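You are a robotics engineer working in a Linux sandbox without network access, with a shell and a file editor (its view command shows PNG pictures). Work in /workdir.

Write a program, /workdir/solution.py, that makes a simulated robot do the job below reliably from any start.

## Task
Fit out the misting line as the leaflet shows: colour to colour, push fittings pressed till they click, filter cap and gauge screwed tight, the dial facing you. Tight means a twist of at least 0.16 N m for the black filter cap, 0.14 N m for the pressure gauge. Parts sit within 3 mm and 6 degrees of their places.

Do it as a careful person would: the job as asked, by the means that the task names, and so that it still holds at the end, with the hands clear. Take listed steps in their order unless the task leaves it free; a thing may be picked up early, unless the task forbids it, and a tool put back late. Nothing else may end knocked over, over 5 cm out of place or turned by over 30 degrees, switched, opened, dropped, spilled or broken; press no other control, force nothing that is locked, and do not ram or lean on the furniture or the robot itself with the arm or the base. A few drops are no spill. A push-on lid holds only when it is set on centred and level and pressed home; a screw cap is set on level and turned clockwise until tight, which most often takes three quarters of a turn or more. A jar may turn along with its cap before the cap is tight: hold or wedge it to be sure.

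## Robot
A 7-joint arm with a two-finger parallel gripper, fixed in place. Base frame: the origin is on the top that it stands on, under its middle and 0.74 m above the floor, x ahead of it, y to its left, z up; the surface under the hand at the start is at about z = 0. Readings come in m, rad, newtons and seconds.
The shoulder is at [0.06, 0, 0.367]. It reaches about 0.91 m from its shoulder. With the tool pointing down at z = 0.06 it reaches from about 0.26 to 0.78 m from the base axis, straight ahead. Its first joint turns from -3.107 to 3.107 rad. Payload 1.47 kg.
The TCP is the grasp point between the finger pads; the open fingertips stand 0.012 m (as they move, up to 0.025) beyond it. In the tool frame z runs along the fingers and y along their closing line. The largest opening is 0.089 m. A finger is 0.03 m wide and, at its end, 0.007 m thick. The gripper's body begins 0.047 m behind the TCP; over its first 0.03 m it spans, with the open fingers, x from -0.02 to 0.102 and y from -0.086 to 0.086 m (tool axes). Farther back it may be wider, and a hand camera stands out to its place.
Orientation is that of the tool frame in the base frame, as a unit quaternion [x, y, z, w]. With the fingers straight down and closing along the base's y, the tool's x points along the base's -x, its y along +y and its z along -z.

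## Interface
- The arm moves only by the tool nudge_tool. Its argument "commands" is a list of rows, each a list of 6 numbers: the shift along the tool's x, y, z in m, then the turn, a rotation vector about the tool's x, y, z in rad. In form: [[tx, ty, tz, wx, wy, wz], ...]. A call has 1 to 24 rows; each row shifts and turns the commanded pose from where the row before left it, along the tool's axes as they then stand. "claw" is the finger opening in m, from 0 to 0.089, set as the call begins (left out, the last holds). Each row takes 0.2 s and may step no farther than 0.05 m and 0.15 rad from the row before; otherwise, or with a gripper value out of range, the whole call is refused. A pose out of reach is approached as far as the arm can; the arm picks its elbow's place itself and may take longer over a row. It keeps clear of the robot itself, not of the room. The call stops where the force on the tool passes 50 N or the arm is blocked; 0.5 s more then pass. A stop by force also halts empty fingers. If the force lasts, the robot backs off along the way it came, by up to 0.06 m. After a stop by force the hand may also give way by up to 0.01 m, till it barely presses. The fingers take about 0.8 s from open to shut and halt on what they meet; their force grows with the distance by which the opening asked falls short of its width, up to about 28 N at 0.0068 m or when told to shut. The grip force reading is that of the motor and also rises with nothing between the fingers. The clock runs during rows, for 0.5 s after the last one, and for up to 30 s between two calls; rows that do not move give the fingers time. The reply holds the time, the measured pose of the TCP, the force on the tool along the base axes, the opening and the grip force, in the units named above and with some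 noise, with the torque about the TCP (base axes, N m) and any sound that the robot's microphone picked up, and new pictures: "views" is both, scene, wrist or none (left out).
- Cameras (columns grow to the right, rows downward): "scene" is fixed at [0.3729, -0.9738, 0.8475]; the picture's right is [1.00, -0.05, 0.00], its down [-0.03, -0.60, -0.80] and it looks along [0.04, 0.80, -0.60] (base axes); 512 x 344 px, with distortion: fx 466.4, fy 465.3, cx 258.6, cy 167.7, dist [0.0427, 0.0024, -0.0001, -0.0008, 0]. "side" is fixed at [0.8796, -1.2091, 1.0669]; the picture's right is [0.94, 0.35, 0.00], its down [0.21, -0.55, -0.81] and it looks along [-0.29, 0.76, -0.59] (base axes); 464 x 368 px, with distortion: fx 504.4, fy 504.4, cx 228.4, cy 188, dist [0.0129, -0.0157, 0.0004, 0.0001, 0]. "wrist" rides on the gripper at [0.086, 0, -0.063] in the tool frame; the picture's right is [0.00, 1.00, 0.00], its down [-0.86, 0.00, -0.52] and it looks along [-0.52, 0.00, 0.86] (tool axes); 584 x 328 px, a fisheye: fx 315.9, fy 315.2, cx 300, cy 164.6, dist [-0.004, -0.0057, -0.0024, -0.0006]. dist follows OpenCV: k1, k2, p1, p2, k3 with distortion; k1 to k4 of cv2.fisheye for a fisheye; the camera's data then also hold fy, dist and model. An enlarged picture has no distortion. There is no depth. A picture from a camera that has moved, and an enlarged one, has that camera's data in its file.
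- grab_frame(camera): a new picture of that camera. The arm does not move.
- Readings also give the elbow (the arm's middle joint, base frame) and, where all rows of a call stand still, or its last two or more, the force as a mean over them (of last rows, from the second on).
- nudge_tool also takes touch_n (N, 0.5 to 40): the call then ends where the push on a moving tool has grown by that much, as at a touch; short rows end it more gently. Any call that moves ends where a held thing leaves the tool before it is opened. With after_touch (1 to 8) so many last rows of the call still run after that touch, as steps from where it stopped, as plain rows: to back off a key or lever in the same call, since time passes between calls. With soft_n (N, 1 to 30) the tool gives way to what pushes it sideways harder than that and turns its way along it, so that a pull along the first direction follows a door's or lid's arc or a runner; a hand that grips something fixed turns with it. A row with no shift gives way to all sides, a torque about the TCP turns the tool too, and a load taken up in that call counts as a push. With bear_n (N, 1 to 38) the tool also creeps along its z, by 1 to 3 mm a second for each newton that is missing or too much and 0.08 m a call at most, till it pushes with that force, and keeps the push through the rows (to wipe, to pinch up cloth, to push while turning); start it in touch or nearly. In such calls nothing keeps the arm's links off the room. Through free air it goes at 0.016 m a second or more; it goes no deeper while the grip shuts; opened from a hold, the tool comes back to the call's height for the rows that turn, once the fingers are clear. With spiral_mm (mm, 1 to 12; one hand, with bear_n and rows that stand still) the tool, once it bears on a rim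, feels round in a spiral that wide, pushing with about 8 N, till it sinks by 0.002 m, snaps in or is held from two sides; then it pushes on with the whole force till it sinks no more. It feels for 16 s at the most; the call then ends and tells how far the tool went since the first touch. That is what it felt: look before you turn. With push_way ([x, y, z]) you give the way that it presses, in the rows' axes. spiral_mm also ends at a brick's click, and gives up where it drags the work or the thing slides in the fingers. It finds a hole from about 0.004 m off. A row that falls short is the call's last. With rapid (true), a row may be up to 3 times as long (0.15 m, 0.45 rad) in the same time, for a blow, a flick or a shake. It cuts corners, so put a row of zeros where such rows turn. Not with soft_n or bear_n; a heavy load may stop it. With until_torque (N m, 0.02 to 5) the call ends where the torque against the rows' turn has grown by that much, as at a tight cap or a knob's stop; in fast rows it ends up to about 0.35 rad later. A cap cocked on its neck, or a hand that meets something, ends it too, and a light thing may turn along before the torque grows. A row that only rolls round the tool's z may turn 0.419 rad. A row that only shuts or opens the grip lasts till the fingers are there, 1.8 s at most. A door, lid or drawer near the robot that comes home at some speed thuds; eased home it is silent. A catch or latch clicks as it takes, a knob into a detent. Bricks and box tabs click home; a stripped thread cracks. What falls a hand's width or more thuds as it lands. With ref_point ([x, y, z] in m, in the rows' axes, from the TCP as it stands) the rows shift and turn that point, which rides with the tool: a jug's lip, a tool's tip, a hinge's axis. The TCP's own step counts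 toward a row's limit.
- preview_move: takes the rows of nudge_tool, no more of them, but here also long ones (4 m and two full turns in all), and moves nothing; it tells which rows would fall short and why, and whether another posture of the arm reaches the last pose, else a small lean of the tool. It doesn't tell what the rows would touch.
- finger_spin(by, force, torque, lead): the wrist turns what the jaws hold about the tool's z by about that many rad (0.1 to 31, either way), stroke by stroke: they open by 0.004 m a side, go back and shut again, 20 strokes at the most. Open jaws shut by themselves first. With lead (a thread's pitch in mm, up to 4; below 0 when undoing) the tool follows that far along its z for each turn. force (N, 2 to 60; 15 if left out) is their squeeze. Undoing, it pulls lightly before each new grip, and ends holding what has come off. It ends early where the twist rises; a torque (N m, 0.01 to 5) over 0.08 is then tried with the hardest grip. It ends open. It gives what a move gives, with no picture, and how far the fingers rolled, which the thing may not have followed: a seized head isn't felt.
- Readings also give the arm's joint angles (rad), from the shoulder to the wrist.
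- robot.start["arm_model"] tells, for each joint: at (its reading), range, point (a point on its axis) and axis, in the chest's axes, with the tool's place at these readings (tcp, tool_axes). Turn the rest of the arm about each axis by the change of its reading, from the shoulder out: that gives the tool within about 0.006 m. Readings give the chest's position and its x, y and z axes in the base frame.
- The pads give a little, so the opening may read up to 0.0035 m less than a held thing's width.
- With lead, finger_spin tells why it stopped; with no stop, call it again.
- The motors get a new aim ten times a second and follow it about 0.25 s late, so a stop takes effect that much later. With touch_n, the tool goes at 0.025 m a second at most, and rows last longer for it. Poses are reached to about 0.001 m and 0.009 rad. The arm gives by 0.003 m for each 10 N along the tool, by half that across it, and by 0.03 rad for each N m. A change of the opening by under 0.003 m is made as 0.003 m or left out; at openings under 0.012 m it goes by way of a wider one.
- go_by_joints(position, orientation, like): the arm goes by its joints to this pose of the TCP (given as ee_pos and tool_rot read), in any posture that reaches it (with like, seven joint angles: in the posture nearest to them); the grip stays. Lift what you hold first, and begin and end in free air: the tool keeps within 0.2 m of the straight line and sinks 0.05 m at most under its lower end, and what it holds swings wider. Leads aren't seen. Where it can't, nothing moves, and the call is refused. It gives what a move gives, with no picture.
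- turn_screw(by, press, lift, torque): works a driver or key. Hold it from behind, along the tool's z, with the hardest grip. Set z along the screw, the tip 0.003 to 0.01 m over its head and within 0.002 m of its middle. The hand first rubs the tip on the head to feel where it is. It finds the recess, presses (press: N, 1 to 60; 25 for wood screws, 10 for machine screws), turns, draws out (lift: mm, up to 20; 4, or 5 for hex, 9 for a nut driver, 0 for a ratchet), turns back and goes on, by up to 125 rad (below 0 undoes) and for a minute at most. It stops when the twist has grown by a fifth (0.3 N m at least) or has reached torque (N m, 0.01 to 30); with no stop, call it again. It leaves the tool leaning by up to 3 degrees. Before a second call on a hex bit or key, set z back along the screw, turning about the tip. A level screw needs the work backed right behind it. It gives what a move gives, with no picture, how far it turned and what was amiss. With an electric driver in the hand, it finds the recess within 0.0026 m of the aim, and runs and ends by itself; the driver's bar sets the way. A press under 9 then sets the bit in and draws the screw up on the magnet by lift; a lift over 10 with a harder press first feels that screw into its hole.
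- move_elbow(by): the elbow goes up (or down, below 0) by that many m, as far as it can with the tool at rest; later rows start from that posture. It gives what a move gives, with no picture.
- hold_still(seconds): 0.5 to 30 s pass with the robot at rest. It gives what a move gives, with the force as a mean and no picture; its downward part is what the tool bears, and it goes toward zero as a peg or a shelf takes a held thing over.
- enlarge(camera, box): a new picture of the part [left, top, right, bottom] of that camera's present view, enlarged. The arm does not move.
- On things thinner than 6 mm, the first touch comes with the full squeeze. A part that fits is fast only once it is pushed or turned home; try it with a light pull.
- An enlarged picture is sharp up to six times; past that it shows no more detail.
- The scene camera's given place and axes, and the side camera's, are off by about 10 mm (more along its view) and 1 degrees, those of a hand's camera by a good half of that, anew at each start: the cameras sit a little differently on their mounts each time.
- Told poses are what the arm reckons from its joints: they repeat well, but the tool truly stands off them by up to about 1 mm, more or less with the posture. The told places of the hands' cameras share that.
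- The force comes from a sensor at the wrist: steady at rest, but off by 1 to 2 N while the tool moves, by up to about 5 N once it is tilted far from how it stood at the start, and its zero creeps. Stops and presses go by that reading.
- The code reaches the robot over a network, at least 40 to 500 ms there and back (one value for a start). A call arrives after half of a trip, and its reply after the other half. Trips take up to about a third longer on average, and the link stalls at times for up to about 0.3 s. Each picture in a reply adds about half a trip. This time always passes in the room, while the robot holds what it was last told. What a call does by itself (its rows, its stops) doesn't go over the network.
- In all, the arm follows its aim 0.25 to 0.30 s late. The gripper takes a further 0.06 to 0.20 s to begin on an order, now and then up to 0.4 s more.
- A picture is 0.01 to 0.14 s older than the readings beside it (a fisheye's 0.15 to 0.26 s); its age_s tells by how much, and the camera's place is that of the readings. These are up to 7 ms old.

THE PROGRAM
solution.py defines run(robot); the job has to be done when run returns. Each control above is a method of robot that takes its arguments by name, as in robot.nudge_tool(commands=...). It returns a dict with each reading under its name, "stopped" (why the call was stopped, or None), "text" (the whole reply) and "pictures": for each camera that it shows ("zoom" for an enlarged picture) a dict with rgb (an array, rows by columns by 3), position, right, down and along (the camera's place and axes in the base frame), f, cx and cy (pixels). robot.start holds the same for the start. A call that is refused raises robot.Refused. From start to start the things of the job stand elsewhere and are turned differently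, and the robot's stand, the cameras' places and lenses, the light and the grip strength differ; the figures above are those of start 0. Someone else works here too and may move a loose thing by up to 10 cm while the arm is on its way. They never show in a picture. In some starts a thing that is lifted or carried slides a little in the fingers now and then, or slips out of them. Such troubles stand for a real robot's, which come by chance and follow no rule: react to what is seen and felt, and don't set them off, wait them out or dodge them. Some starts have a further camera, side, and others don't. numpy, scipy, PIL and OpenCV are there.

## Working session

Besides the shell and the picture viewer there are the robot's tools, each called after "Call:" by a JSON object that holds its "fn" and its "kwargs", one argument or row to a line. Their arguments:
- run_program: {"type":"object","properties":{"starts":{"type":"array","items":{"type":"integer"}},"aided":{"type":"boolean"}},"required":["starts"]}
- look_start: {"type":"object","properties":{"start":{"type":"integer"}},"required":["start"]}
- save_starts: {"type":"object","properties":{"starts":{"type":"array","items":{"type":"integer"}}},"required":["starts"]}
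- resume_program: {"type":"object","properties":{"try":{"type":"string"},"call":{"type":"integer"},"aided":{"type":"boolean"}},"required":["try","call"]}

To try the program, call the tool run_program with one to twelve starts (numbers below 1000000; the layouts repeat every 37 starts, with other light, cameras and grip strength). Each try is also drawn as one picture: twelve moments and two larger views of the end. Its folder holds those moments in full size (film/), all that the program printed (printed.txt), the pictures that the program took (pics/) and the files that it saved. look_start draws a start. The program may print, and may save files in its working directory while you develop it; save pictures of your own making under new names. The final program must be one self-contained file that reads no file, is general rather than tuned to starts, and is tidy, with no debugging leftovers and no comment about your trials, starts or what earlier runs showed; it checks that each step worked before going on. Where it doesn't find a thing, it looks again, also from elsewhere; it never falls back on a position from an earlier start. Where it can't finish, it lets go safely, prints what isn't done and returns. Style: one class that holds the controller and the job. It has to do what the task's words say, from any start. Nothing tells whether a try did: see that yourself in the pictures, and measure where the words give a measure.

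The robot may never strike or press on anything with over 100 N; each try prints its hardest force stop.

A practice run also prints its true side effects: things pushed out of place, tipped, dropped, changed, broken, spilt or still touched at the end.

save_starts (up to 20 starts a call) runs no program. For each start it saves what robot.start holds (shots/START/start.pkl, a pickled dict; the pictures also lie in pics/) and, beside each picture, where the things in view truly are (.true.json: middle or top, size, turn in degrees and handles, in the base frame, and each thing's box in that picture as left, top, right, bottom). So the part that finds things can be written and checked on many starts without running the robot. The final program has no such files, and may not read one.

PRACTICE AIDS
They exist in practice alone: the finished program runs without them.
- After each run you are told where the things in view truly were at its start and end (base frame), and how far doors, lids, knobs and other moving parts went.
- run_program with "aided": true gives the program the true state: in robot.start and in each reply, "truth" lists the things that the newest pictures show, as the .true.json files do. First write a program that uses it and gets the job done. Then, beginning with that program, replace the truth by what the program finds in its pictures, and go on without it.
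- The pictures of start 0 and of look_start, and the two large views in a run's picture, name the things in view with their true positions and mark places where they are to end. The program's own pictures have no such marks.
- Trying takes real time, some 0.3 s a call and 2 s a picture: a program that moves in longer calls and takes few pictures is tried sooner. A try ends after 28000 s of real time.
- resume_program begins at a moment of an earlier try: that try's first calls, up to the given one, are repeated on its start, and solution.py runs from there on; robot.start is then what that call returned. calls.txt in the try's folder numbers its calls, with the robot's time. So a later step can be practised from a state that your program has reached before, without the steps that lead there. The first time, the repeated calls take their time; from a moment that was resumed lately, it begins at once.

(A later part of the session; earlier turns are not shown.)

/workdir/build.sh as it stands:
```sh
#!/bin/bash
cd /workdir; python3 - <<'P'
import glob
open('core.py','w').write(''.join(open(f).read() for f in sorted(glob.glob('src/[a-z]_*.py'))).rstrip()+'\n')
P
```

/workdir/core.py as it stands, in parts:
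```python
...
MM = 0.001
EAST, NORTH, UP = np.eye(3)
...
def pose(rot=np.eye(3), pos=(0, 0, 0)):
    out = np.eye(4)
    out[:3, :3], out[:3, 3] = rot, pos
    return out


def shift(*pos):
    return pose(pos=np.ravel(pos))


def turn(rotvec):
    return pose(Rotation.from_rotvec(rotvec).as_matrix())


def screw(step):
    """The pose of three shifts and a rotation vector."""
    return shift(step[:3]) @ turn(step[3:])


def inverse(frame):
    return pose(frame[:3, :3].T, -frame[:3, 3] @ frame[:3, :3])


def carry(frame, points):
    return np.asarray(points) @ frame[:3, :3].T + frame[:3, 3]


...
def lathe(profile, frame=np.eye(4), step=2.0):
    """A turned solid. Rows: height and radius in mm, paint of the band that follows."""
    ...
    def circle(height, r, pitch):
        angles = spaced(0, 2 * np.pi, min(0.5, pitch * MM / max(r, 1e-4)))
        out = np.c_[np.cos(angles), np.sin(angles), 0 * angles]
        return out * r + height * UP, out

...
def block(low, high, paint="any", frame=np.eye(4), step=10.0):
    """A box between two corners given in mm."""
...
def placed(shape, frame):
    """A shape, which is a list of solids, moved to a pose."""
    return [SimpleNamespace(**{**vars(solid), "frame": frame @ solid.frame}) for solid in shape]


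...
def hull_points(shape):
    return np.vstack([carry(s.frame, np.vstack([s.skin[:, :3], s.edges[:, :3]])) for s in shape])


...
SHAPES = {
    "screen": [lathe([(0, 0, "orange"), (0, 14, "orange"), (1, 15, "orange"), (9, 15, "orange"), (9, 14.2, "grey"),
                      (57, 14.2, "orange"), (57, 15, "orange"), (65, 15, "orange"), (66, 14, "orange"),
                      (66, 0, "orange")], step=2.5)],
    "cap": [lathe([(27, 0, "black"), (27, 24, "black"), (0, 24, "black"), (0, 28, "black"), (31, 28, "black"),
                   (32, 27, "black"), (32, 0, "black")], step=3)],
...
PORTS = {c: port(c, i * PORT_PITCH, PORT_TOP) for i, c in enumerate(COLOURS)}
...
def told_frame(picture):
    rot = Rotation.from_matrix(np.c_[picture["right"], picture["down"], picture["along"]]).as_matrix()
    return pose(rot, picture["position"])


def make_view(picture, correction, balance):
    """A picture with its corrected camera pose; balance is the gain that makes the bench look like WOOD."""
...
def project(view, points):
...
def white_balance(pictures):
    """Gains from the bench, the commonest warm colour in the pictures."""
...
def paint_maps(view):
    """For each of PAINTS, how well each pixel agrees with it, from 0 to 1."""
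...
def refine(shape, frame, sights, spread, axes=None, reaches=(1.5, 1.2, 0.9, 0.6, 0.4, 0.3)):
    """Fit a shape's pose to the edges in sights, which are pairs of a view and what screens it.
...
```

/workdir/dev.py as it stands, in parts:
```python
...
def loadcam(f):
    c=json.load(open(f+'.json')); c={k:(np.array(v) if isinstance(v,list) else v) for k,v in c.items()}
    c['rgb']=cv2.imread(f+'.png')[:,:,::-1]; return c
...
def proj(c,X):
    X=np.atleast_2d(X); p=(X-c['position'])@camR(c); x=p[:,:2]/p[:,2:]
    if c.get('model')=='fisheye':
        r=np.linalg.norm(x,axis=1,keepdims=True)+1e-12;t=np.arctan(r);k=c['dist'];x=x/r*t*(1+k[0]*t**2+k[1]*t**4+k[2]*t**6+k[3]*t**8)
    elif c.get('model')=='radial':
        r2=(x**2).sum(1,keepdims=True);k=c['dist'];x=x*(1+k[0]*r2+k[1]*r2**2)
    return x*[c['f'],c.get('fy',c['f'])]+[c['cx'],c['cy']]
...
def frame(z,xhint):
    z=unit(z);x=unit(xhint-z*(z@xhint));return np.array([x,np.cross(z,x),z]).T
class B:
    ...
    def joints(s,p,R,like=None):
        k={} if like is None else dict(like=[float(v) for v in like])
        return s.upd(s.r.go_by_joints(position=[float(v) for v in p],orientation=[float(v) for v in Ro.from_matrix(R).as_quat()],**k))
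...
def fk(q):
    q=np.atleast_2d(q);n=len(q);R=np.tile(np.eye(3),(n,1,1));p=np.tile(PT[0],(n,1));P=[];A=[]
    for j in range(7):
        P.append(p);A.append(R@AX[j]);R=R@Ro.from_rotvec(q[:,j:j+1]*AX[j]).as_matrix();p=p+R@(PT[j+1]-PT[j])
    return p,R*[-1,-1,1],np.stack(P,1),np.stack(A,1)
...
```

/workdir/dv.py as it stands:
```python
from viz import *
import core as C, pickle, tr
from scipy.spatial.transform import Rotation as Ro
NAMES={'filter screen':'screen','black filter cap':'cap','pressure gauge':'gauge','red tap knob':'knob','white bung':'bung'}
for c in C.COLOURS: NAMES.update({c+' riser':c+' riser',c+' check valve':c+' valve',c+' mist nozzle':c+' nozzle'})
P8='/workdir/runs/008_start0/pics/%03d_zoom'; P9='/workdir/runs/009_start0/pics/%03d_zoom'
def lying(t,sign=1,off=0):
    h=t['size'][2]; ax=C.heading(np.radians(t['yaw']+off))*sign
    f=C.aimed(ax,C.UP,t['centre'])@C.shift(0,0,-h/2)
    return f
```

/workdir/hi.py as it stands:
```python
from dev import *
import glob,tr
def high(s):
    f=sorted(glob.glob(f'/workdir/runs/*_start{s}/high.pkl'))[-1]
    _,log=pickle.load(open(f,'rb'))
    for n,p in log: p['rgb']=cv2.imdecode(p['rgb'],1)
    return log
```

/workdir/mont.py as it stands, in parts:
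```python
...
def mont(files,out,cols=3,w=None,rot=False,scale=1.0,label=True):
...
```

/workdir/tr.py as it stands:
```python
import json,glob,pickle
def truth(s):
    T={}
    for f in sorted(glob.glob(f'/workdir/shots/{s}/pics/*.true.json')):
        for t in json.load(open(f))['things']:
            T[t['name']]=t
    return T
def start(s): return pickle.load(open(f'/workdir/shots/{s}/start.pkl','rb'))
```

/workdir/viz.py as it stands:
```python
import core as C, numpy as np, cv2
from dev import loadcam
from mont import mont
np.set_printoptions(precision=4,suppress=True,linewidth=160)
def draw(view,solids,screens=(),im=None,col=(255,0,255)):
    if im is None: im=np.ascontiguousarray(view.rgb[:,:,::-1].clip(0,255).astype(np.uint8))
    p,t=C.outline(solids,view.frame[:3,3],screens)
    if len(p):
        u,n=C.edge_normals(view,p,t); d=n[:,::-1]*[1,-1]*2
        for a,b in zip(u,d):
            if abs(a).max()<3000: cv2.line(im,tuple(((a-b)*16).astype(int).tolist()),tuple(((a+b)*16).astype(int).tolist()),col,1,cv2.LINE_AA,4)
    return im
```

View /workdir/v/a.png

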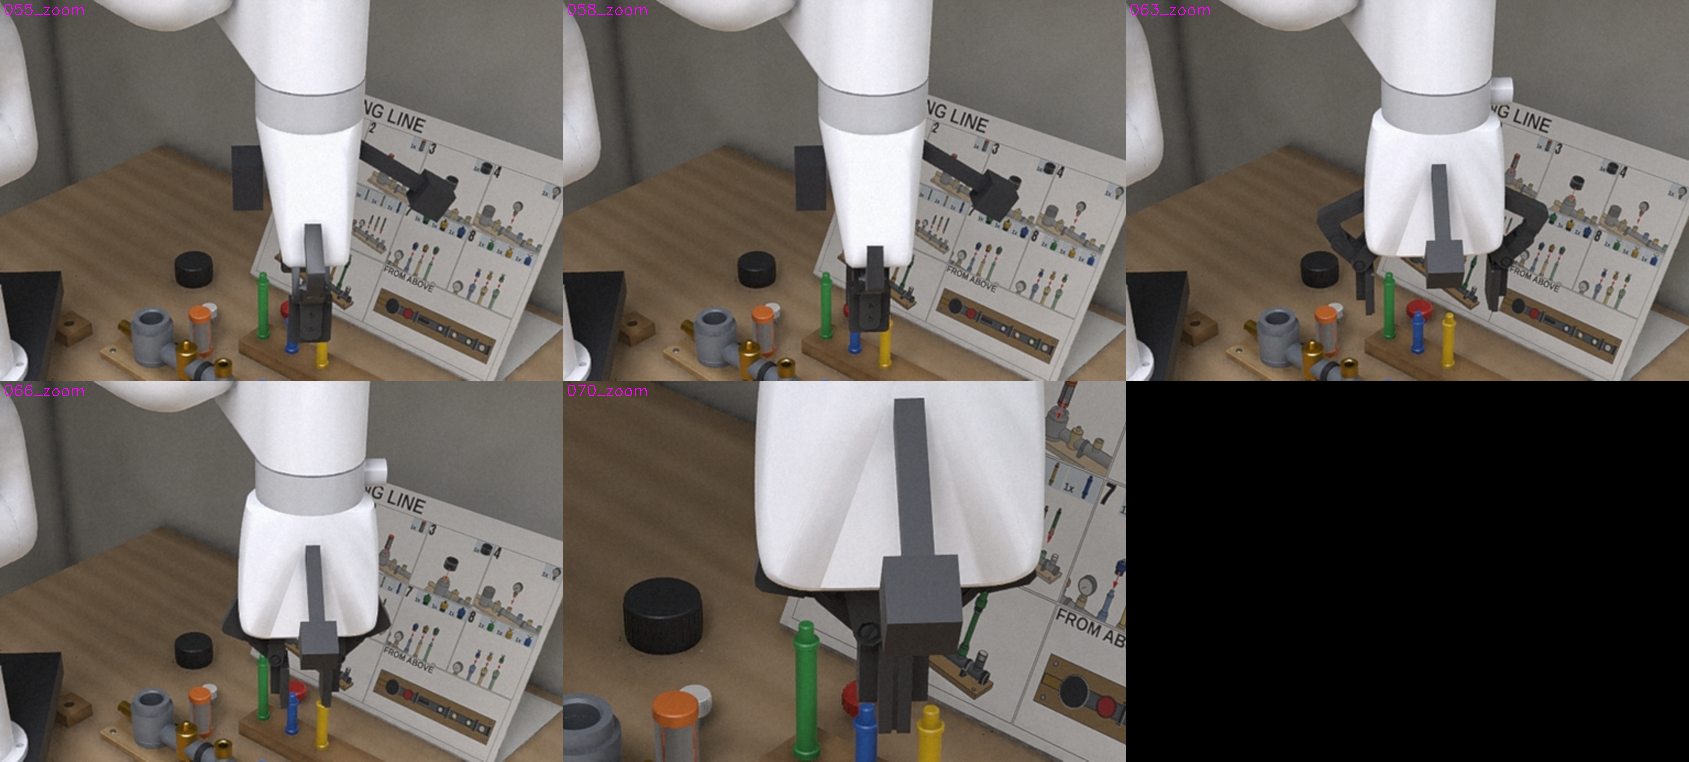

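```bash
cd /workdir && python3 - <<'E'
import tr,numpy as np
from dev import *
for s in range(0,39,3):
    st=tr.start(s); q=np.array(st['joint angles']); p,R,_,_=fk(q)
    print(s,st['chest position'],np.array(st['chest axes']).ravel()[[1,2,5]],(p[0]-st['ee_pos'])*1000, Ro.from_matrix(R[0]@Ro.from_quat(st['tool_rot']).as_matrix().T).as_rotvec(),q)
print(st['arm_model'])
E
cat > src/e_robot.py <<'E'
# ---------------------------------------------------------------- the robot

FULL_OPENING = 0.089
JOINT_POINTS = np.array([[60, 0, 367], [60, 0, 367], [60, 0, 660], [112.5, 0, 660], [35, 0, 1002.5], [35, 0, 1002.5],
                         [-41, 0, 1099.5], [-41, 0, 1249.3]]) * MM
JOINT_RANGES = np.array([[-3.05, 3.05], [-2.02, 2.05], [-3.05, 3.05], [-0.05, 3.15], [-3.05, 3.05], [-1.65, 3.1],
                         [-3.05, 3.05]])
# Balls round the links of the upright arm: the joint that carries it, middle and radius in mm.
ARM_BALLS = np.array([
    (1, 60, 0, 367, 68), (1, 60, 60, 367, 62), (1, 60, 40, 450, 60), (1, 60, 0, 520, 56), (2, 70, 0, 590, 56),
    (2, 112, 0, 660, 60), (3, 112, -55, 660, 55), (3, 80, -45, 720, 52), (3, 35, -10, 780, 50), (4, 35, 0, 840, 48),
    (4, 35, 25, 895, 48), (4, 35, 45, 950, 46), (4, 35, 50, 1002, 46), (5, 35, -5, 1002, 50), (5, -41, 0, 1000, 46),
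    (5, -5, 0, 1010, 48), (5, -41, 0, 1045, 44), (6, -41, 0, 1085, 44)])
STAND = [block((-125, -125, 0), (145, 215, 100)), lathe([(100, 0, "any"), (100, 66, "any"), (430, 66, "any"),
                                                         (430, 0, "any")], shift(0.06, 0, 0), 20)]
POST = [block((-125, 145, 100), (-65, 205, 1000), step=100)]
MOUNT = pose(np.c_[[0, 1, 0], [-0.8556, 0, -0.5177], [-0.5177, 0, 0.8556]], (0.0855, 0, -0.063))


def knuckle_swing(opening):
    return np.arcsin((35.465 - (88.9 - opening / MM) / 2) / 55)


def finger_tip(opening):
    """How far the fingertips stand beyond the TCP."""
    return (55 * np.cos(knuckle_swing(opening)) - 30) * MM


@lru_cache(None)
def hand_shape(opening_mm):
    """The hand in the tool frame; the finger ends come first."""
    half, tip = opening_mm / 2, finger_tip(opening_mm * MM) / MM
    swing = knuckle_swing(opening_mm * MM)
    shape = [block((-15.5, s * half, tip - 21), (15.5, s * (half + 7), tip), step=4) for s in (1, -1)]
    for s in (1, -1):
        knuckle = shift(0, s * 0.035, -0.091) @ turn(-s * swing * EAST)
        shape += [block((-15.5, s * half, tip - 40), (15.5, s * (half + 14), tip - 21), step=6),
                  block((-16, s * half, tip - 55), (16, s * (half + 22), tip - 39), step=7),
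                  block((-16, s * (half + 5), tip - 69), (16, s * (half + 33), tip - 52), step=8),
                  block((-7, s * -6, 0), (7, s * 24, 48), frame=knuckle)]
    return shape + [
        block((-24, -53, -80), (24, 53, -47)), block((-32, -53, -115), (32, 53, -80), step=14),
        block((-39, -50, -150), (39, 50, -115), step=14), block((-64, -22, -130), (-36, 22, -73), step=14),
        block((-15, -15, -30), (15, 15, 3), frame=MOUNT), block((-7, 0, -28), (7, 85, -12), frame=MOUNT)]


@lru_cache(None)
def hand_points(opening_mm):
    return hull_points(hand_shape(opening_mm))


def link_frames(joints):
    """For rows of joint angles: the turn and the joint point of every link, then those of the tool."""
    rot, point = np.tile(np.eye(3), (len(joints), 1, 1)), np.tile(JOINT_POINTS[0], (len(joints), 1))
    rots, points = [], []
    for j, angle in enumerate(joints.T[..., None]):
        a, b = ((0, 1), (2, 0))[j % 2]
        cos, sin, first, second, rot = np.cos(angle), np.sin(angle), rot[..., a], rot[..., b], rot.copy()
        rot[..., a], rot[..., b] = cos * first + sin * second, cos * second - sin * first
        rots.append(rot)
        points.append(point)
        point = point + rot @ (JOINT_POINTS[j + 1] - JOINT_POINTS[j])
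    return np.stack(rots + [rot * [-1, -1, 1]], 1), np.stack(points + [point], 1)


def tool_frames(joints):
    rots, points = link_frames(np.atleast_2d(joints))
    frames = np.tile(np.eye(4), (len(rots), 1, 1))
    frames[:, :3, :3], frames[:, :3, 3] = rots[:, -1], points[:, -1]
    return frames


def jacobians(rots, points):
    axes = np.stack([rots[:, j, :, 2 - j % 2] for j in range(7)], 1)
    return np.concatenate([np.cross(axes, points[:, -1:] - points[:, :-1]), axes], 2).transpose(0, 2, 1)


def arm_balls(rots, points):
    link = ARM_BALLS[:, 0]
    return points[:, link] + np.einsum("nbij,bj->nbi", rots[:, link], ARM_BALLS[:, 1:4] * MM - JOINT_POINTS[link])


E
./build.sh; cat > t7.py <<'E'
from dv import *
cor,L=pickle.load(open('cal2.pkl','rb'));T=tr.truth(0)
scene=C.placed(list(C.PORTS.values()),L)
for n,t in T.items():
    if n in NAMES and t['tilt']==0: scene+=C.placed(C.SHAPES[NAMES[n]],C.shift(*t['centre'][:2],t['foot_top_z'][0]))
v=C.make_view(loadcam(P8%63),np.eye(4),np.ones(3,np.float32))
ax=v.frame.copy()
f,sup=C.refine(scene,np.eye(4),[(v,[])],[.01,.01,.01,.02,.02,.02],ax,reaches=(15,12,10,8,6,5,4,3,2,2,1.5,1.5))
sc=C.inverse(v.told)@C.inverse(f)@v.told; print(sc,sup); pickle.dump(sc,open('sc0.pkl','wb'))
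ims=[]
for i,wi,w in((55,56,89),(63,64,89),(66,67,26),(70,68,0)):
    v=C.make_view(loadcam(P8%i),sc,np.ones(3,np.float32))
    tool=C.told_frame(loadcam('runs/008_start0/pics/%03d_wrist'%wi))@C.inverse(C.MOUNT)
    v.rgb=cv2.resize(v.rgb,None,fx=2,fy=2,interpolation=cv2.INTER_CUBIC);v.focal=v.focal*2;v.centre=v.centre*2+.5
    im=draw(v,scene,col=(0,255,0))
    ims.append(draw(v,C.placed(C.hand_shape(w),tool),im=im)[:,150:850])
mont(ims,'v/a.png',2,scale=1.3)
E
python3 t7.py
```

```text
0 [-0.0001, 0.0001, 0.3671] [0. 0. 0.] [ 0.0505  0.0859 -0.0277] [ 0.0008  0.0008 -0.0005] [ 1.222 -0.585 -0.667  2.304 -0.358  1.333 -2.412]
3 [-0.0, -0.0003, 0.367] [0.0004 0.     0.    ] [0.1424 0.0845 0.3101] [-0.0003  0.0003 -0.0015] [-1.826 -0.939  1.264  2.267  0.901  1.375  2.154]
6 [0.0002, -0.0001, 0.3669] [0. 0. 0.] [-0.1971 -0.011   0.0592] [0.0003 0.001  0.0005] [-1.766 -0.883  1.154  2.171  0.789  1.471  2.236]
9 [0.0002, -0.0001, 0.367] [0. 0. 0.] [ 0.5488 -0.1065  0.6702] [-0.0005 -0.002   0.0012] [-0.342  0.086 -0.091  2.094  0.01   0.96   2.704]
12 [-0.0001, 0.0001, 0.3669] [0. 0. 0.] [-0.4942  0.4359  0.0157] [-0.0012  0.0008  0.0002] [ 0.698 -0.12   0.089  2.262  0.014  1.002 -2.363]
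15 [0.0, -0.0, 0.367] [0.0004 0.     0.    ] [-0.0416  0.5083 -0.4335] [0.     0.     0.0003] [-1.73  -0.935  1.203  2.222  0.86   1.445  2.257]
18 [0.0, -0.0001, 0.3669] [0.0004 0.     0.    ] [-0.2062 -0.4781  0.0772] [-0.0014 -0.0007 -0.0024] [-1.005  0.009 -0.016  1.913  0.     1.218  2.121]
21 [-0.0001, -0.0, 0.3672] [0. 0. 0.] [-0.4608 -0.3056 -0.2614] [-0.0011  0.0013  0.0008] [ 0.803 -0.03   0.129  2.135  0.005  1.038 -2.213]
24 [0.0001, -0.0, 0.367] [0. 0. 0.] [-0.5711 -0.0194 -0.2784] [ 0.0001  0.0007 -0.0021] [ 1.464 -0.613 -1.236  2.313 -0.639  1.145 -2.546]
27 [0.0001, -0.0, 0.367] [-0.0002  0.      0.    ] [-0.0689  1.0294 -0.0372] [ 0.0007 -0.0003  0.0019] [ 0.173  0.091  0.29   2.087 -0.031  0.967 -2.662]
30 [-0.0, -0.0001, 0.3669] [0. 0. 0.] [-0.6681 -0.3613 -0.7139] [-0.0007  0.0032 -0.0003] [ 0.944 -0.703 -0.723  2.381 -0.452  1.351 -2.684]
33 [0.0, -0.0, 0.3669] [0. 0. 0.] [ 0.572  -0.7603 -0.2252] [-0.0011  0.0001 -0.0009] [ 0.529  0.037  0.12   1.936 -0.007  1.168 -2.489]
36 [0.0003, -0.0, 0.367] [0. 0. 0.] [-0.1283  0.2591 -0.6279] [0.001  0.0013 0.0002] [-0.562 -0.38   0.089  2.271  0.035  1.251  2.651]
{'at': [-0.56165, -0.38101, 0.08849, 2.27067, 0.03473, 1.2507, 2.65028], 'range': [[-3.05433, 3.05433], [-2.02458, 2.05949], [-3.05433, 3.05433], [-0.05236, 3.15905], [-3.05433, 3.05433], [-1.65806, 3.10669], [-3.05433, 3.05433]], 'point': [[0.06, 0.0, 0.0], [0.06, 0.0, 0.0], [-0.0322, 0.058, 0.272], [0.0114, 0.0361, 0.2915], [0.3209, -0.1261, 0.2572], [0.3209, -0.1261, 0.2572], [0.388, -0.1619, 0.1602]], 'axis': [[0.0, 0.0, 1.0], [0.5326, 0.8464, 0.0], [-0.3147, 0.198, 0.9283], [0.461, 0.8868, -0.0329], [0.8374, -0.447, -0.3146], [0.471, 0.8822, 0.0001], [0.0, 0.0001, -1.0]], 'slides': [False, False, False, False, False, False, False], 'tcp': [0.388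, -0.1619, 0.0104], 'tool_axes': [[-1.0, -0.0009, 0.0], [-0.0009, 1.0, 0.0001], [0.0, 0.0001, -1.0]]}
[[ 0.9996  0.0279  0.0079 -0.0188]
 [-0.0282  0.9982  0.0521 -0.0723]
 [-0.0064 -0.0523  0.9986  0.0021]
 [ 0.      0.      0.      1.    ]] 0.19682989
```

View /workdir/v/a.png

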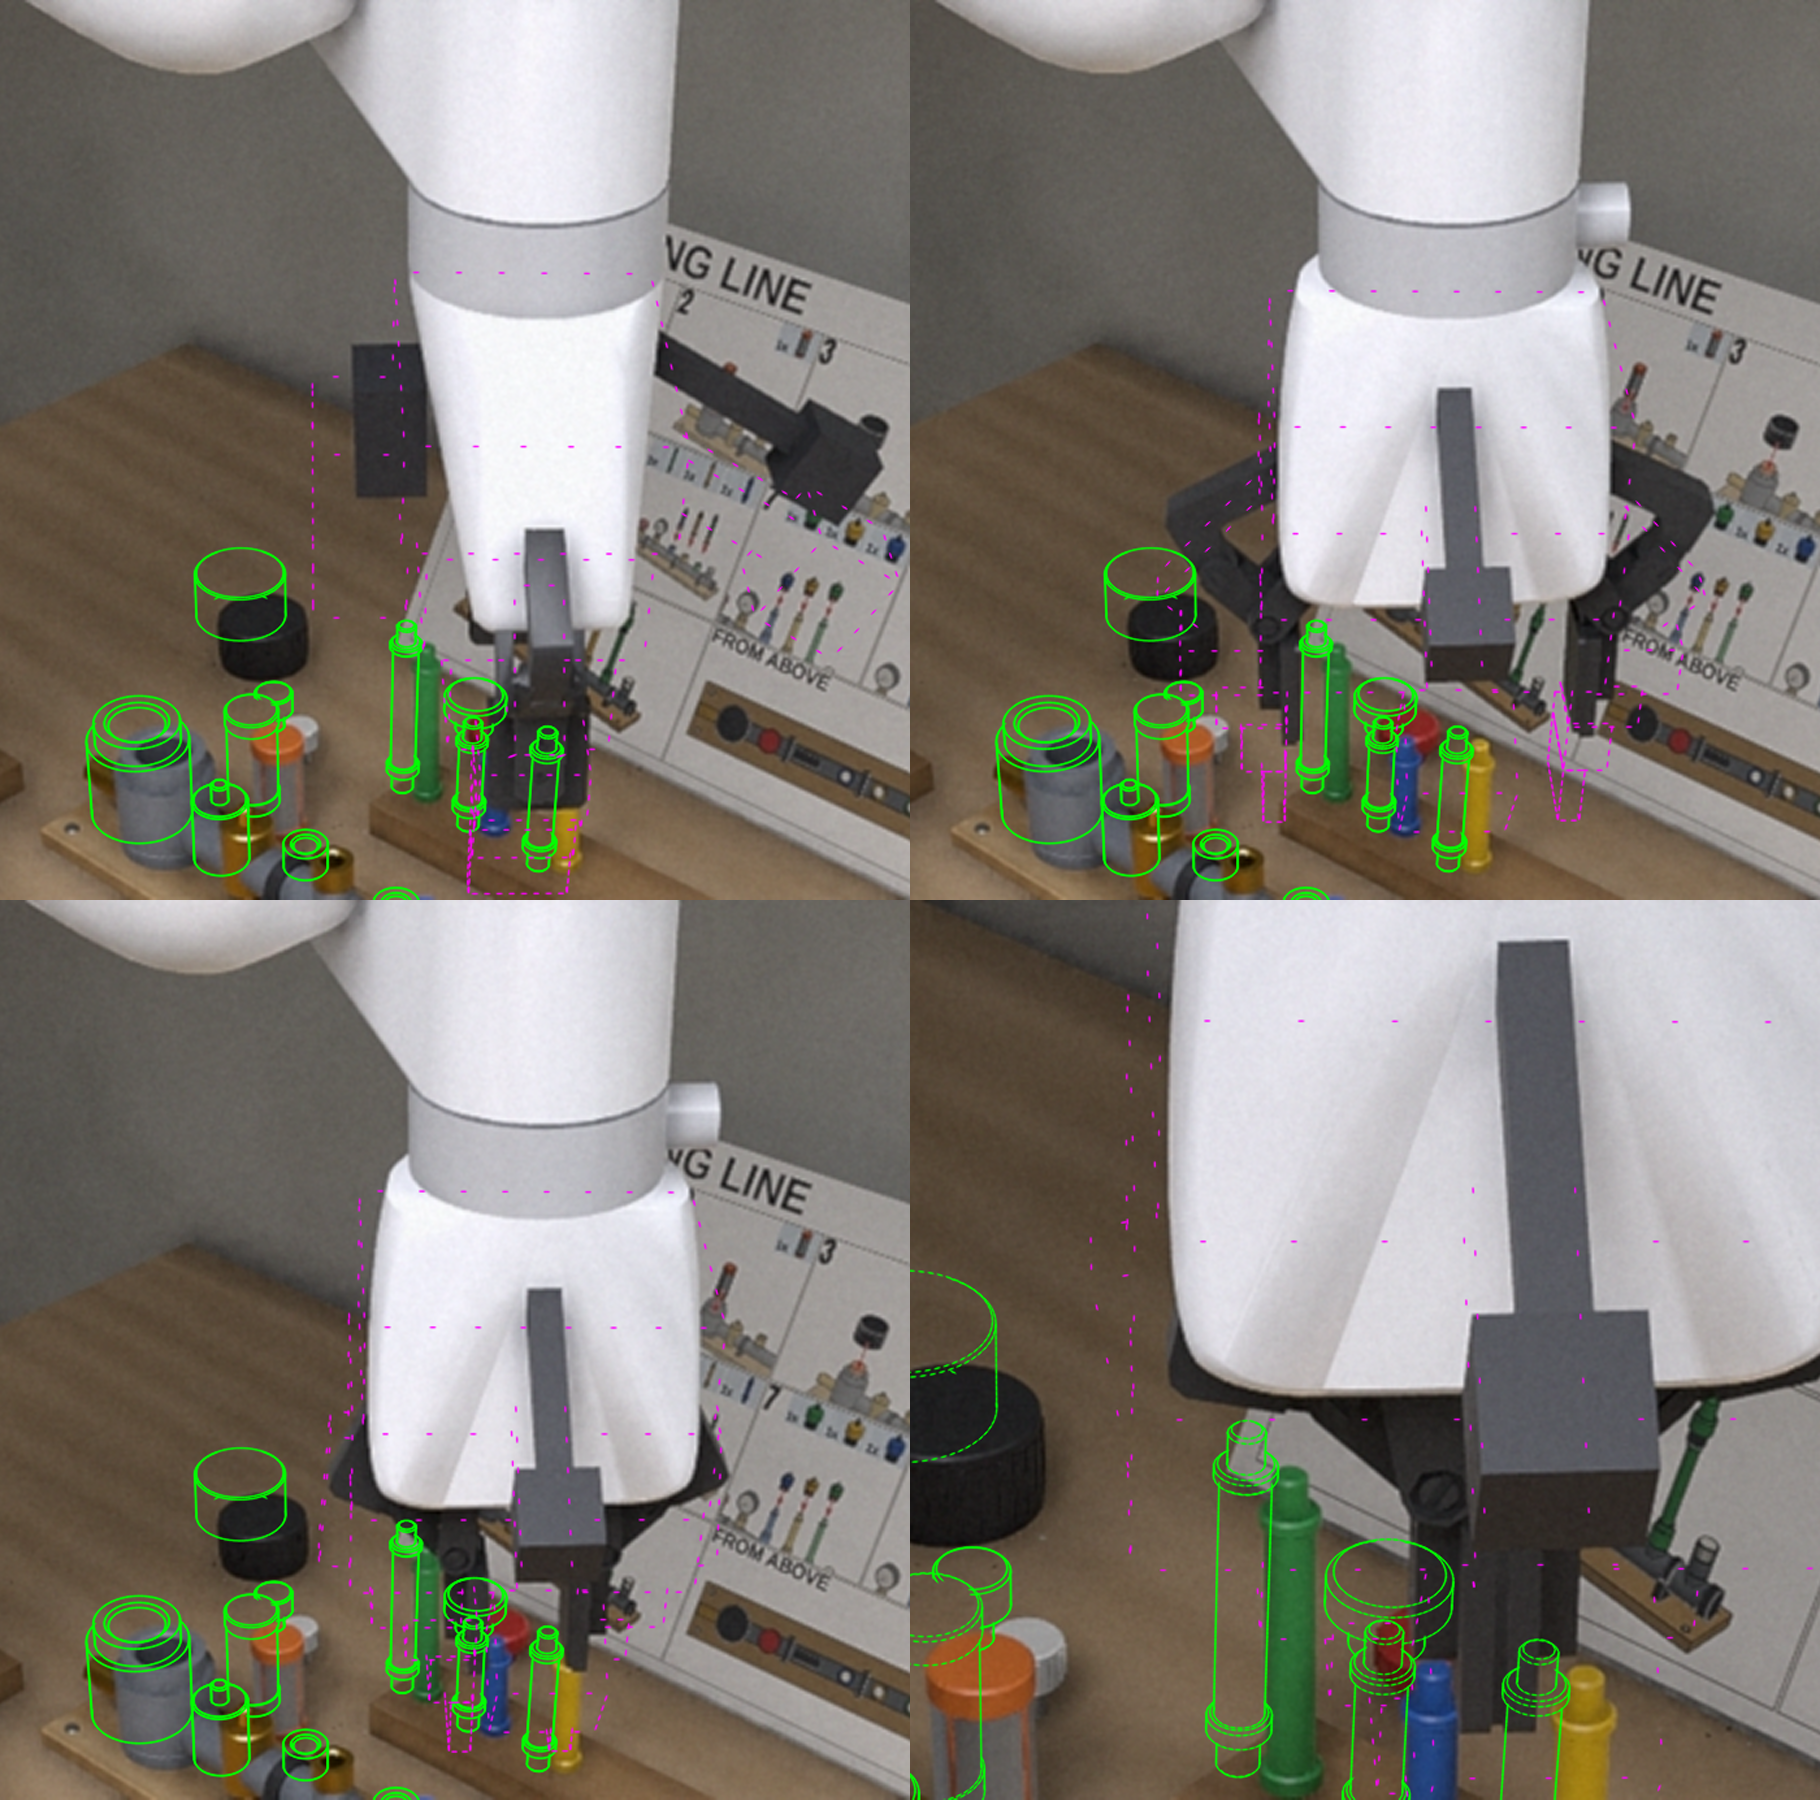

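```bash
cd /workdir && cat > t7.py <<'E'
from dv import *
from scipy.optimize import least_squares
cor,L=pickle.load(open('cal2.pkl','rb'));T=tr.truth(0)
v=C.make_view(loadcam(P8%63),np.eye(4),np.ones(3,np.float32))
tool=C.told_frame(loadcam('runs/008_start0/pics/064_wrist'))@C.inverse(C.MOUNT)
X=np.array([(0.407,0.164,0.123),(0.4432,0.13,0.083),(0.48,0.096,0.103),(0.311,0.347,0.032),(0.3225,0.1627,0.066),C.carry(tool,[0,.048,.012]),C.carry(tool,[0,-.048,.012])])
U=np.array([(1338,648),(1407,742),(1480,745),(1173,620),(1187,742),(1288,733),(1583,727)],float)
U=np.c_[((U[:,0]-910)/1.3+150)/2,U[:,1]/2.6]-.25
def res(x):
    v.frame=v.told@C.screw(x); return np.r_[(C.project(v,X)-U).ravel(),x[:3]/.012,x[3:]/.017]
s=least_squares(res,np.zeros(6));print(s.x,s.fun);sc=C.screw(s.x); pickle.dump(sc,open('sc0.pkl','wb'))
def dr(v,shape,im):
    for s in shape:
        c=np.array([[i,j,k] for i in(-1,1) for j in(-1,1) for k in(-1,1)])
        u=C.project(v,C.carry(s.frame,s.middle+c*s.half))
        for a in range(8):
            for b in range(a):
                if (c[a]!=c[b]).sum()==1: cv2.line(im,tuple(u[a].round().astype(int).tolist()),tuple(u[b].round().astype(int).tolist()),(255,0,255),1,cv2.LINE_AA)
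    return im
ims=[]
for i,wi,w in((55,56,89),(63,64,89),(66,67,26),(70,68,0)):
    v=C.make_view(loadcam(P8%i),sc,np.ones(3,np.float32))
    tool=C.told_frame(loadcam('runs/008_start0/pics/%03d_wrist'%wi))@C.inverse(C.MOUNT)
    v.rgb=cv2.resize(v.rgb,None,fx=2.4,fy=2.4,interpolation=cv2.INTER_CUBIC);v.focal=v.focal*2.4;v.centre=v.centre*2.4+.7
    im=np.ascontiguousarray((255*(v.rgb[:,:,::-1].clip(0,255)/255)**.7).astype(np.uint8))
    ims.append(dr(v,C.placed(C.hand_shape(w),tool),im)[:,330:1080])
mont(ims,'v/a.png',2)
E
python3 t7.py
```

```text
[-0.011  -0.004   0.0041  0.0083 -0.0089  0.0025] [-0.1236  0.3309  0.1941  0.3969  0.7326  0.6171 -0.3599 -0.7691 -0.2125 -0.3822  0.5792  0.5311 -0.8317 -0.7515 -0.9191 -0.337   0.3392  0.486  -0.522
  0.1461]
```

View /workdir/v/a.png

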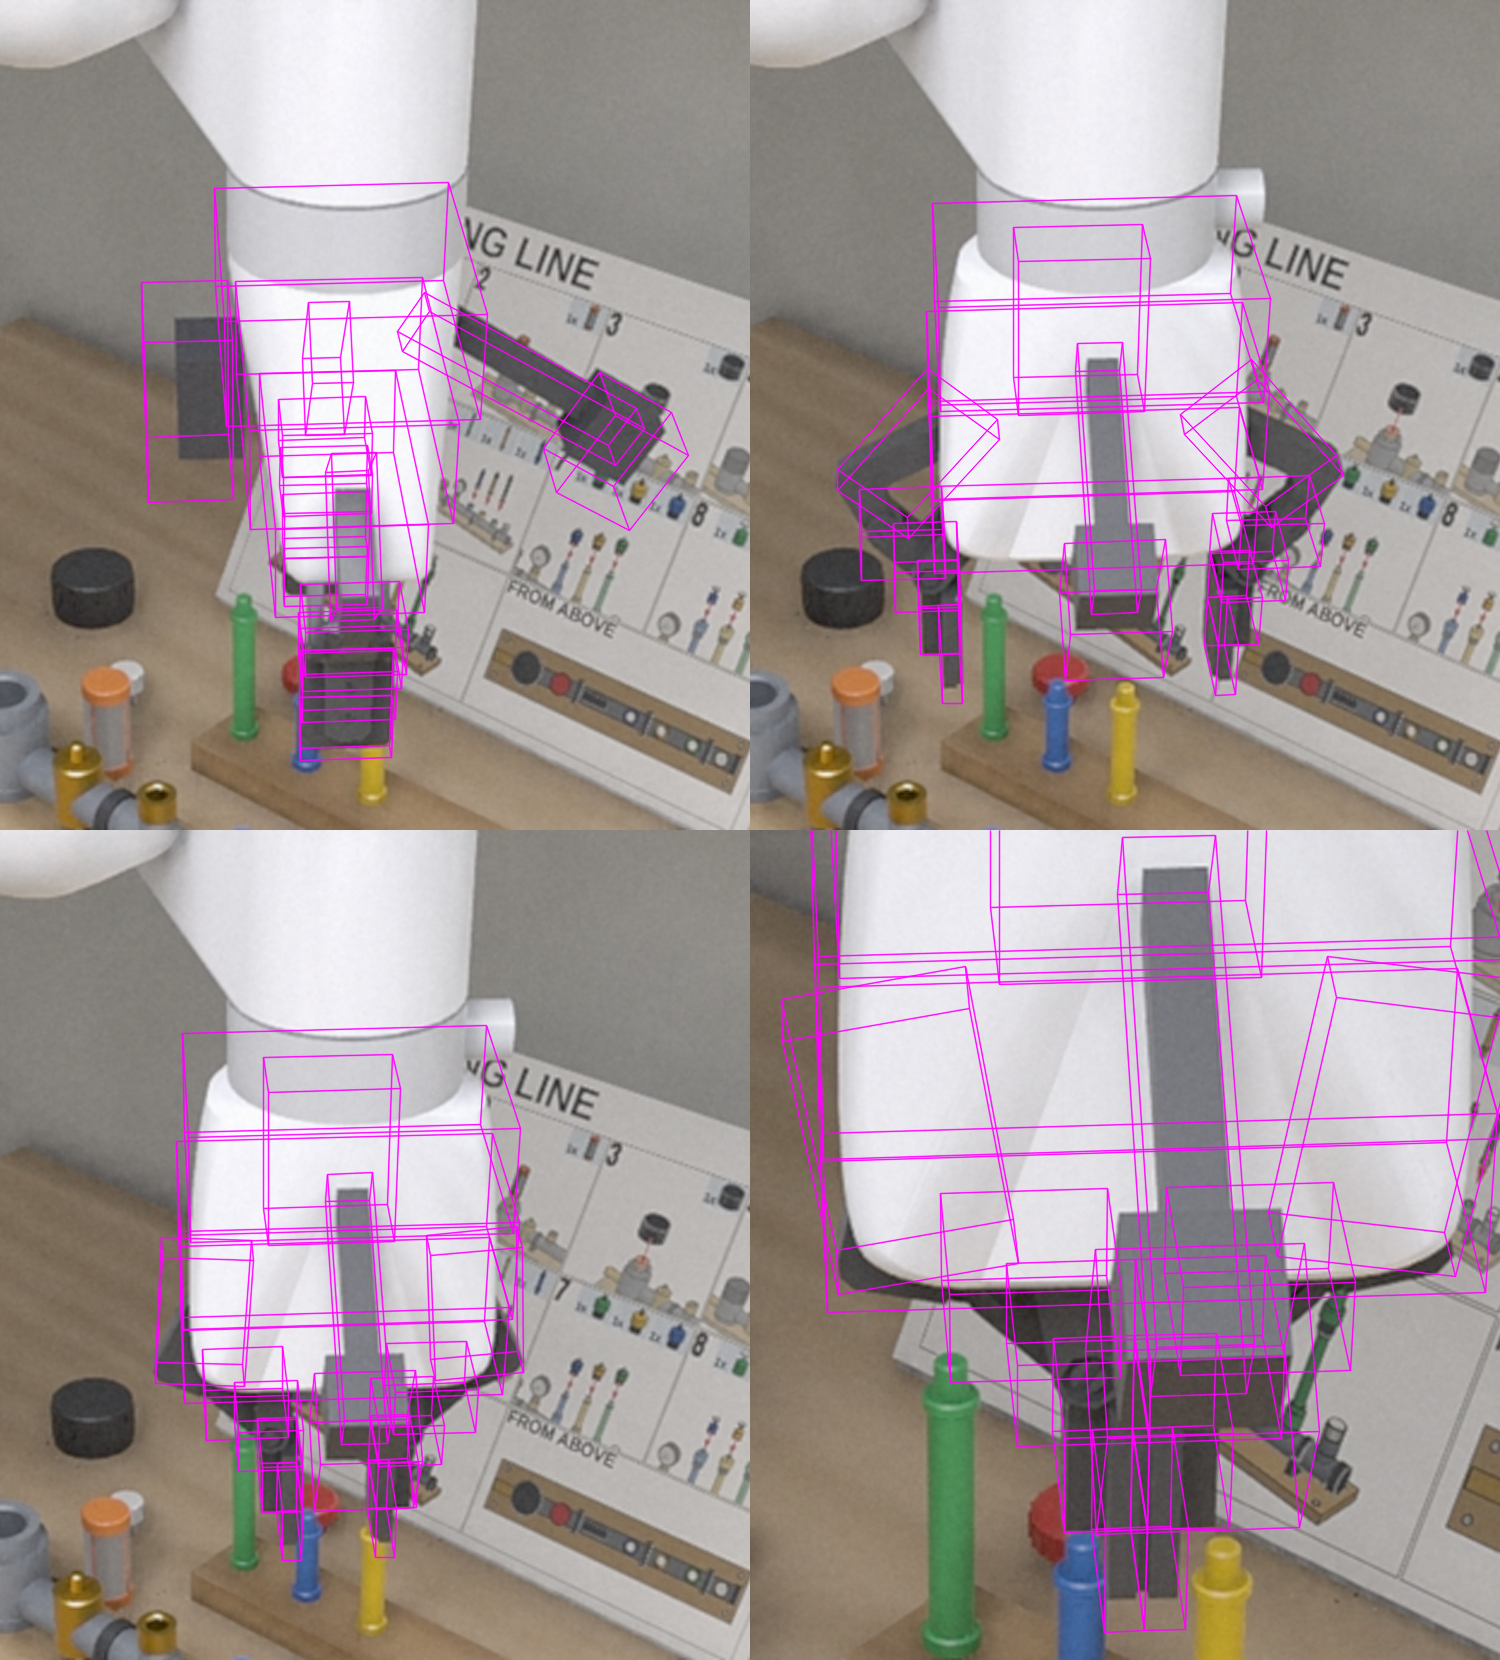

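```bash
cd /workdir && sed -i 's/block((-64, -22, -130), (-36, 22, -73), step=14)/block((-61, -22, -130), (-36, 22, -73), step=14)/; s/block((-15, -15, -30), (15, 15, 3), frame=MOUNT)/block((-14, -14, -30), (14, 14, 0), frame=MOUNT)/' src/e_robot.py && ./build.sh && cat > t8.py <<'E'
from dv import *
import dev
ims=[]
for s in (0,3,24,9,30,12):
    st=tr.start(s); q=np.array([st['joint angles']]); B=C.arm_balls(*C.link_frames(q))[0]
    for cam in ('side',):
        if cam not in st['pictures']: cam='scene'
        c=st['pictures'][cam]; c={k:(np.array(v) if isinstance(v,list) else v) for k,v in c.items()}
        im=cv2.resize(np.ascontiguousarray(c['rgb'][:,:,::-1]),None,fx=1.3,fy=1.3)
        for b,r in zip(B,C.ARM_BALLS[:,4]):
            u=dev.proj(c,b)[0]*1.3; cv2.circle(im,(int(u[0]),int(u[1])),int(1.3*r*1e-3*c['f']/np.linalg.norm(b-c['position'])),(255,0,255),1)
        for p in np.vstack([C.carry(k.frame,k.edges[:,:3]) for k in C.STAND+C.POST]):
            u=dev.proj(c,p)[0]*1.3; cv2.circle(im,(int(u[0]),int(u[1])),1,(0,255,0),-1)
        ims.append(im)
mont(ims,'v/a.png',3)
E
python3 t8.py
```

```text
(no output)
```

View /workdir/v/a.png

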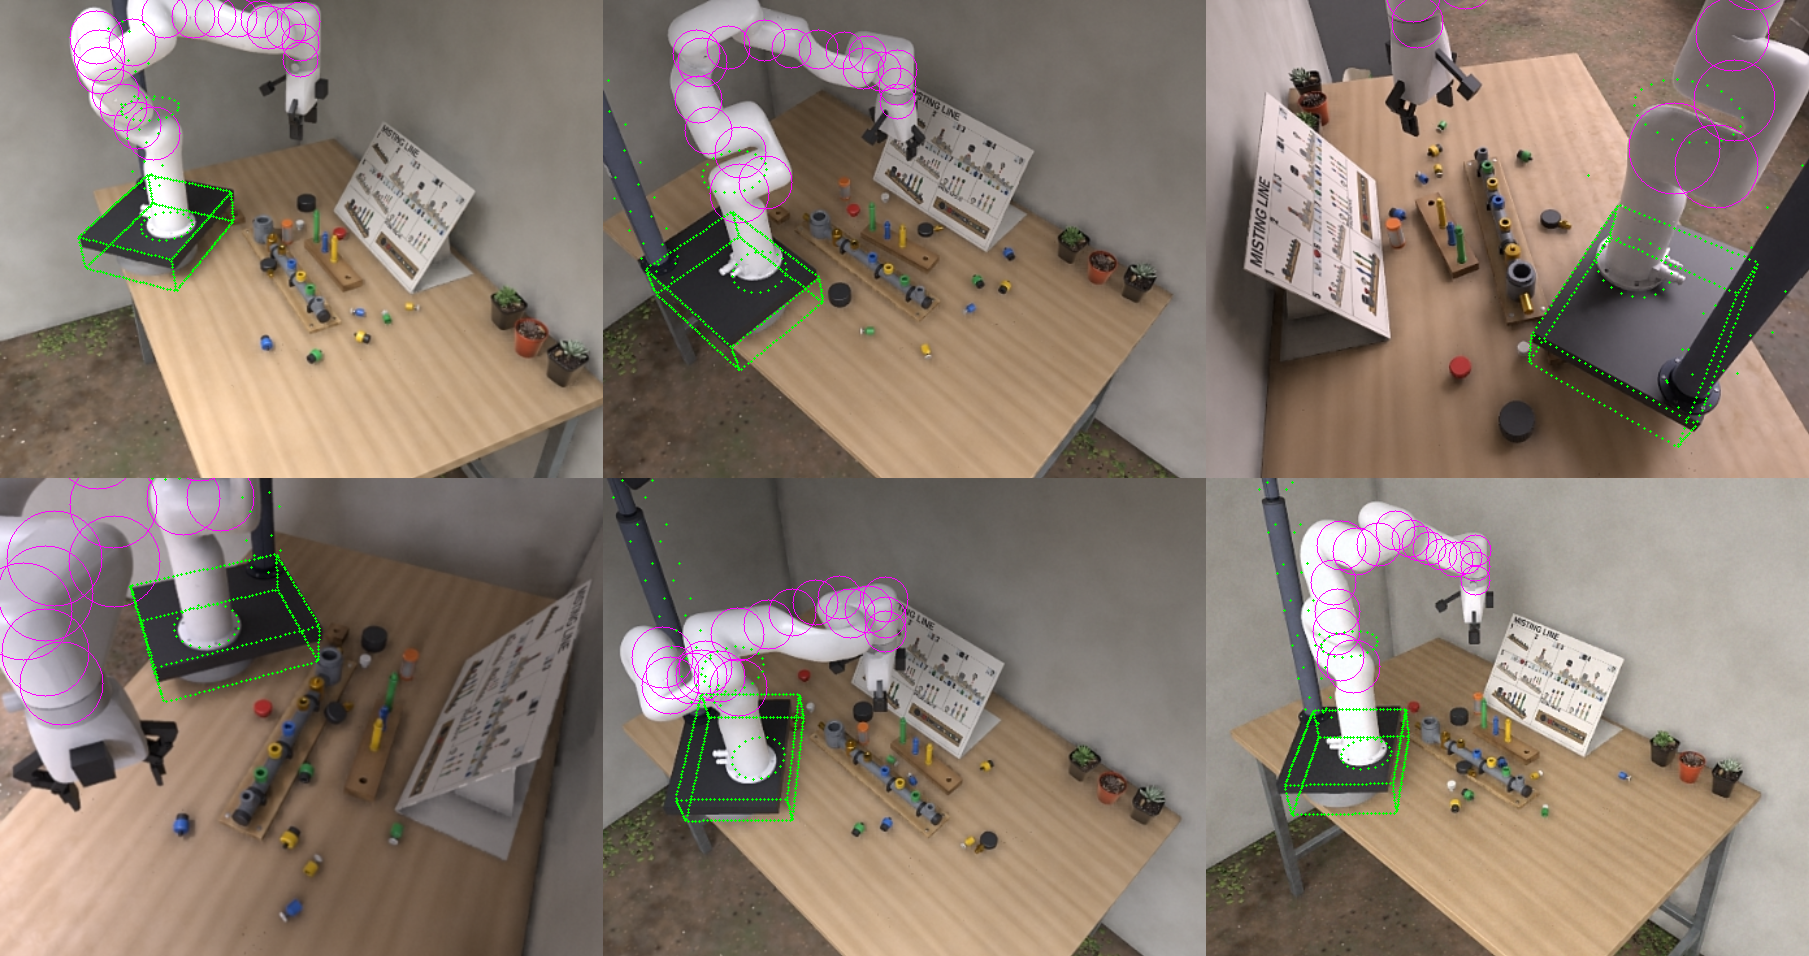

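```bash
cd /workdir && python3 - <<'E'
s=open('src/e_robot.py').read()
a=s.index('ARM_BALLS = ');b=s.index('STAND =')
s=s[:a]+'''ARM_BALLS = np.array([
    (1, 60, 0, 367, 68), (1, 60, 80, 367, 60), (1, 60, 70, 450, 62), (1, 60, 0, 510, 56), (2, 70, 0, 590, 56),
    (2, 112, 0, 660, 60), (3, 112, 70, 660, 55), (3, 80, 60, 720, 55), (3, 35, 10, 780, 50), (4, 35, 0, 840, 48),
    (4, 35, -25, 895, 48), (4, 35, -45, 950, 46), (4, 35, -50, 1002, 46), (5, 35, 5, 1002, 50), (5, -41, 0, 990, 46),
    (5, -5, 0, 1005, 48), (5, -41, 0, 1040, 44), (6, -41, 0, 1085, 44)])
'''+s[b:]
open('src/e_robot.py','w').write(s)
E
./build.sh; python3 t8.py; cat > t9.py <<'E'
from dv import *
from hi import high
PC=np.array([[0,0,0],[255,0,0],[0,255,255],[0,200,0],[0,0,255],[0,128,255],[0,130,160],[60,0,60],[128,128,128],[255,255,255]])
def pm(v):
    m=C.paint_maps(v).copy();m[0]=0.5;m[8]*=.9;m[6]*=.9
    o=PC[m.argmax(0)].astype(np.uint8);o[m.argmax(0)==0]=(150,190,220);return o
if __name__=='__main__':
    H=high(0);print([(n,p['rgb'].shape[:2],round(p['f'])) for n,p in H if n in('wide','tile')][:12]);print([(p['position'],p['along']) for n,p in H if n=='wide'])
    ims=[]
    for s in (1,2,5,7):
        H=high(s);W=[p for n,p in H if n=='wide'];bal=C.white_balance(W);print(bal)
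        v=C.make_view(W[1],np.eye(4),bal); ims+=[v.rgb[:,:,::-1].astype(np.uint8),pm(v)]
    mont(ims,'v/b.png',2,scale=1.3)
E
python3 t9.py
```

```text
[('wide', (328, 584), 316), ('tile', (584, 584), 453), ('wide', (328, 584), 316), ('tile', (584, 584), 453), ('wide', (328, 584), 316), ('tile', (584, 584), 453)]
[(array([0.3123, 0.3363, 0.5492]), array([-0.0008,  0.0025, -1.    ])), (array([0.4725, 0.0743, 0.55  ]), array([ 0.0074,  0.0012, -1.    ])), (array([ 0.4139, -0.2272,  0.5513]), array([ 0.0046, -0.0039, -1.    ]))]
[0.9918 0.9952 1.013 ]
[1.003  0.9935 1.0035]
[0.945 1.009 1.046]
[1.0501 1.0015 0.9484]
```

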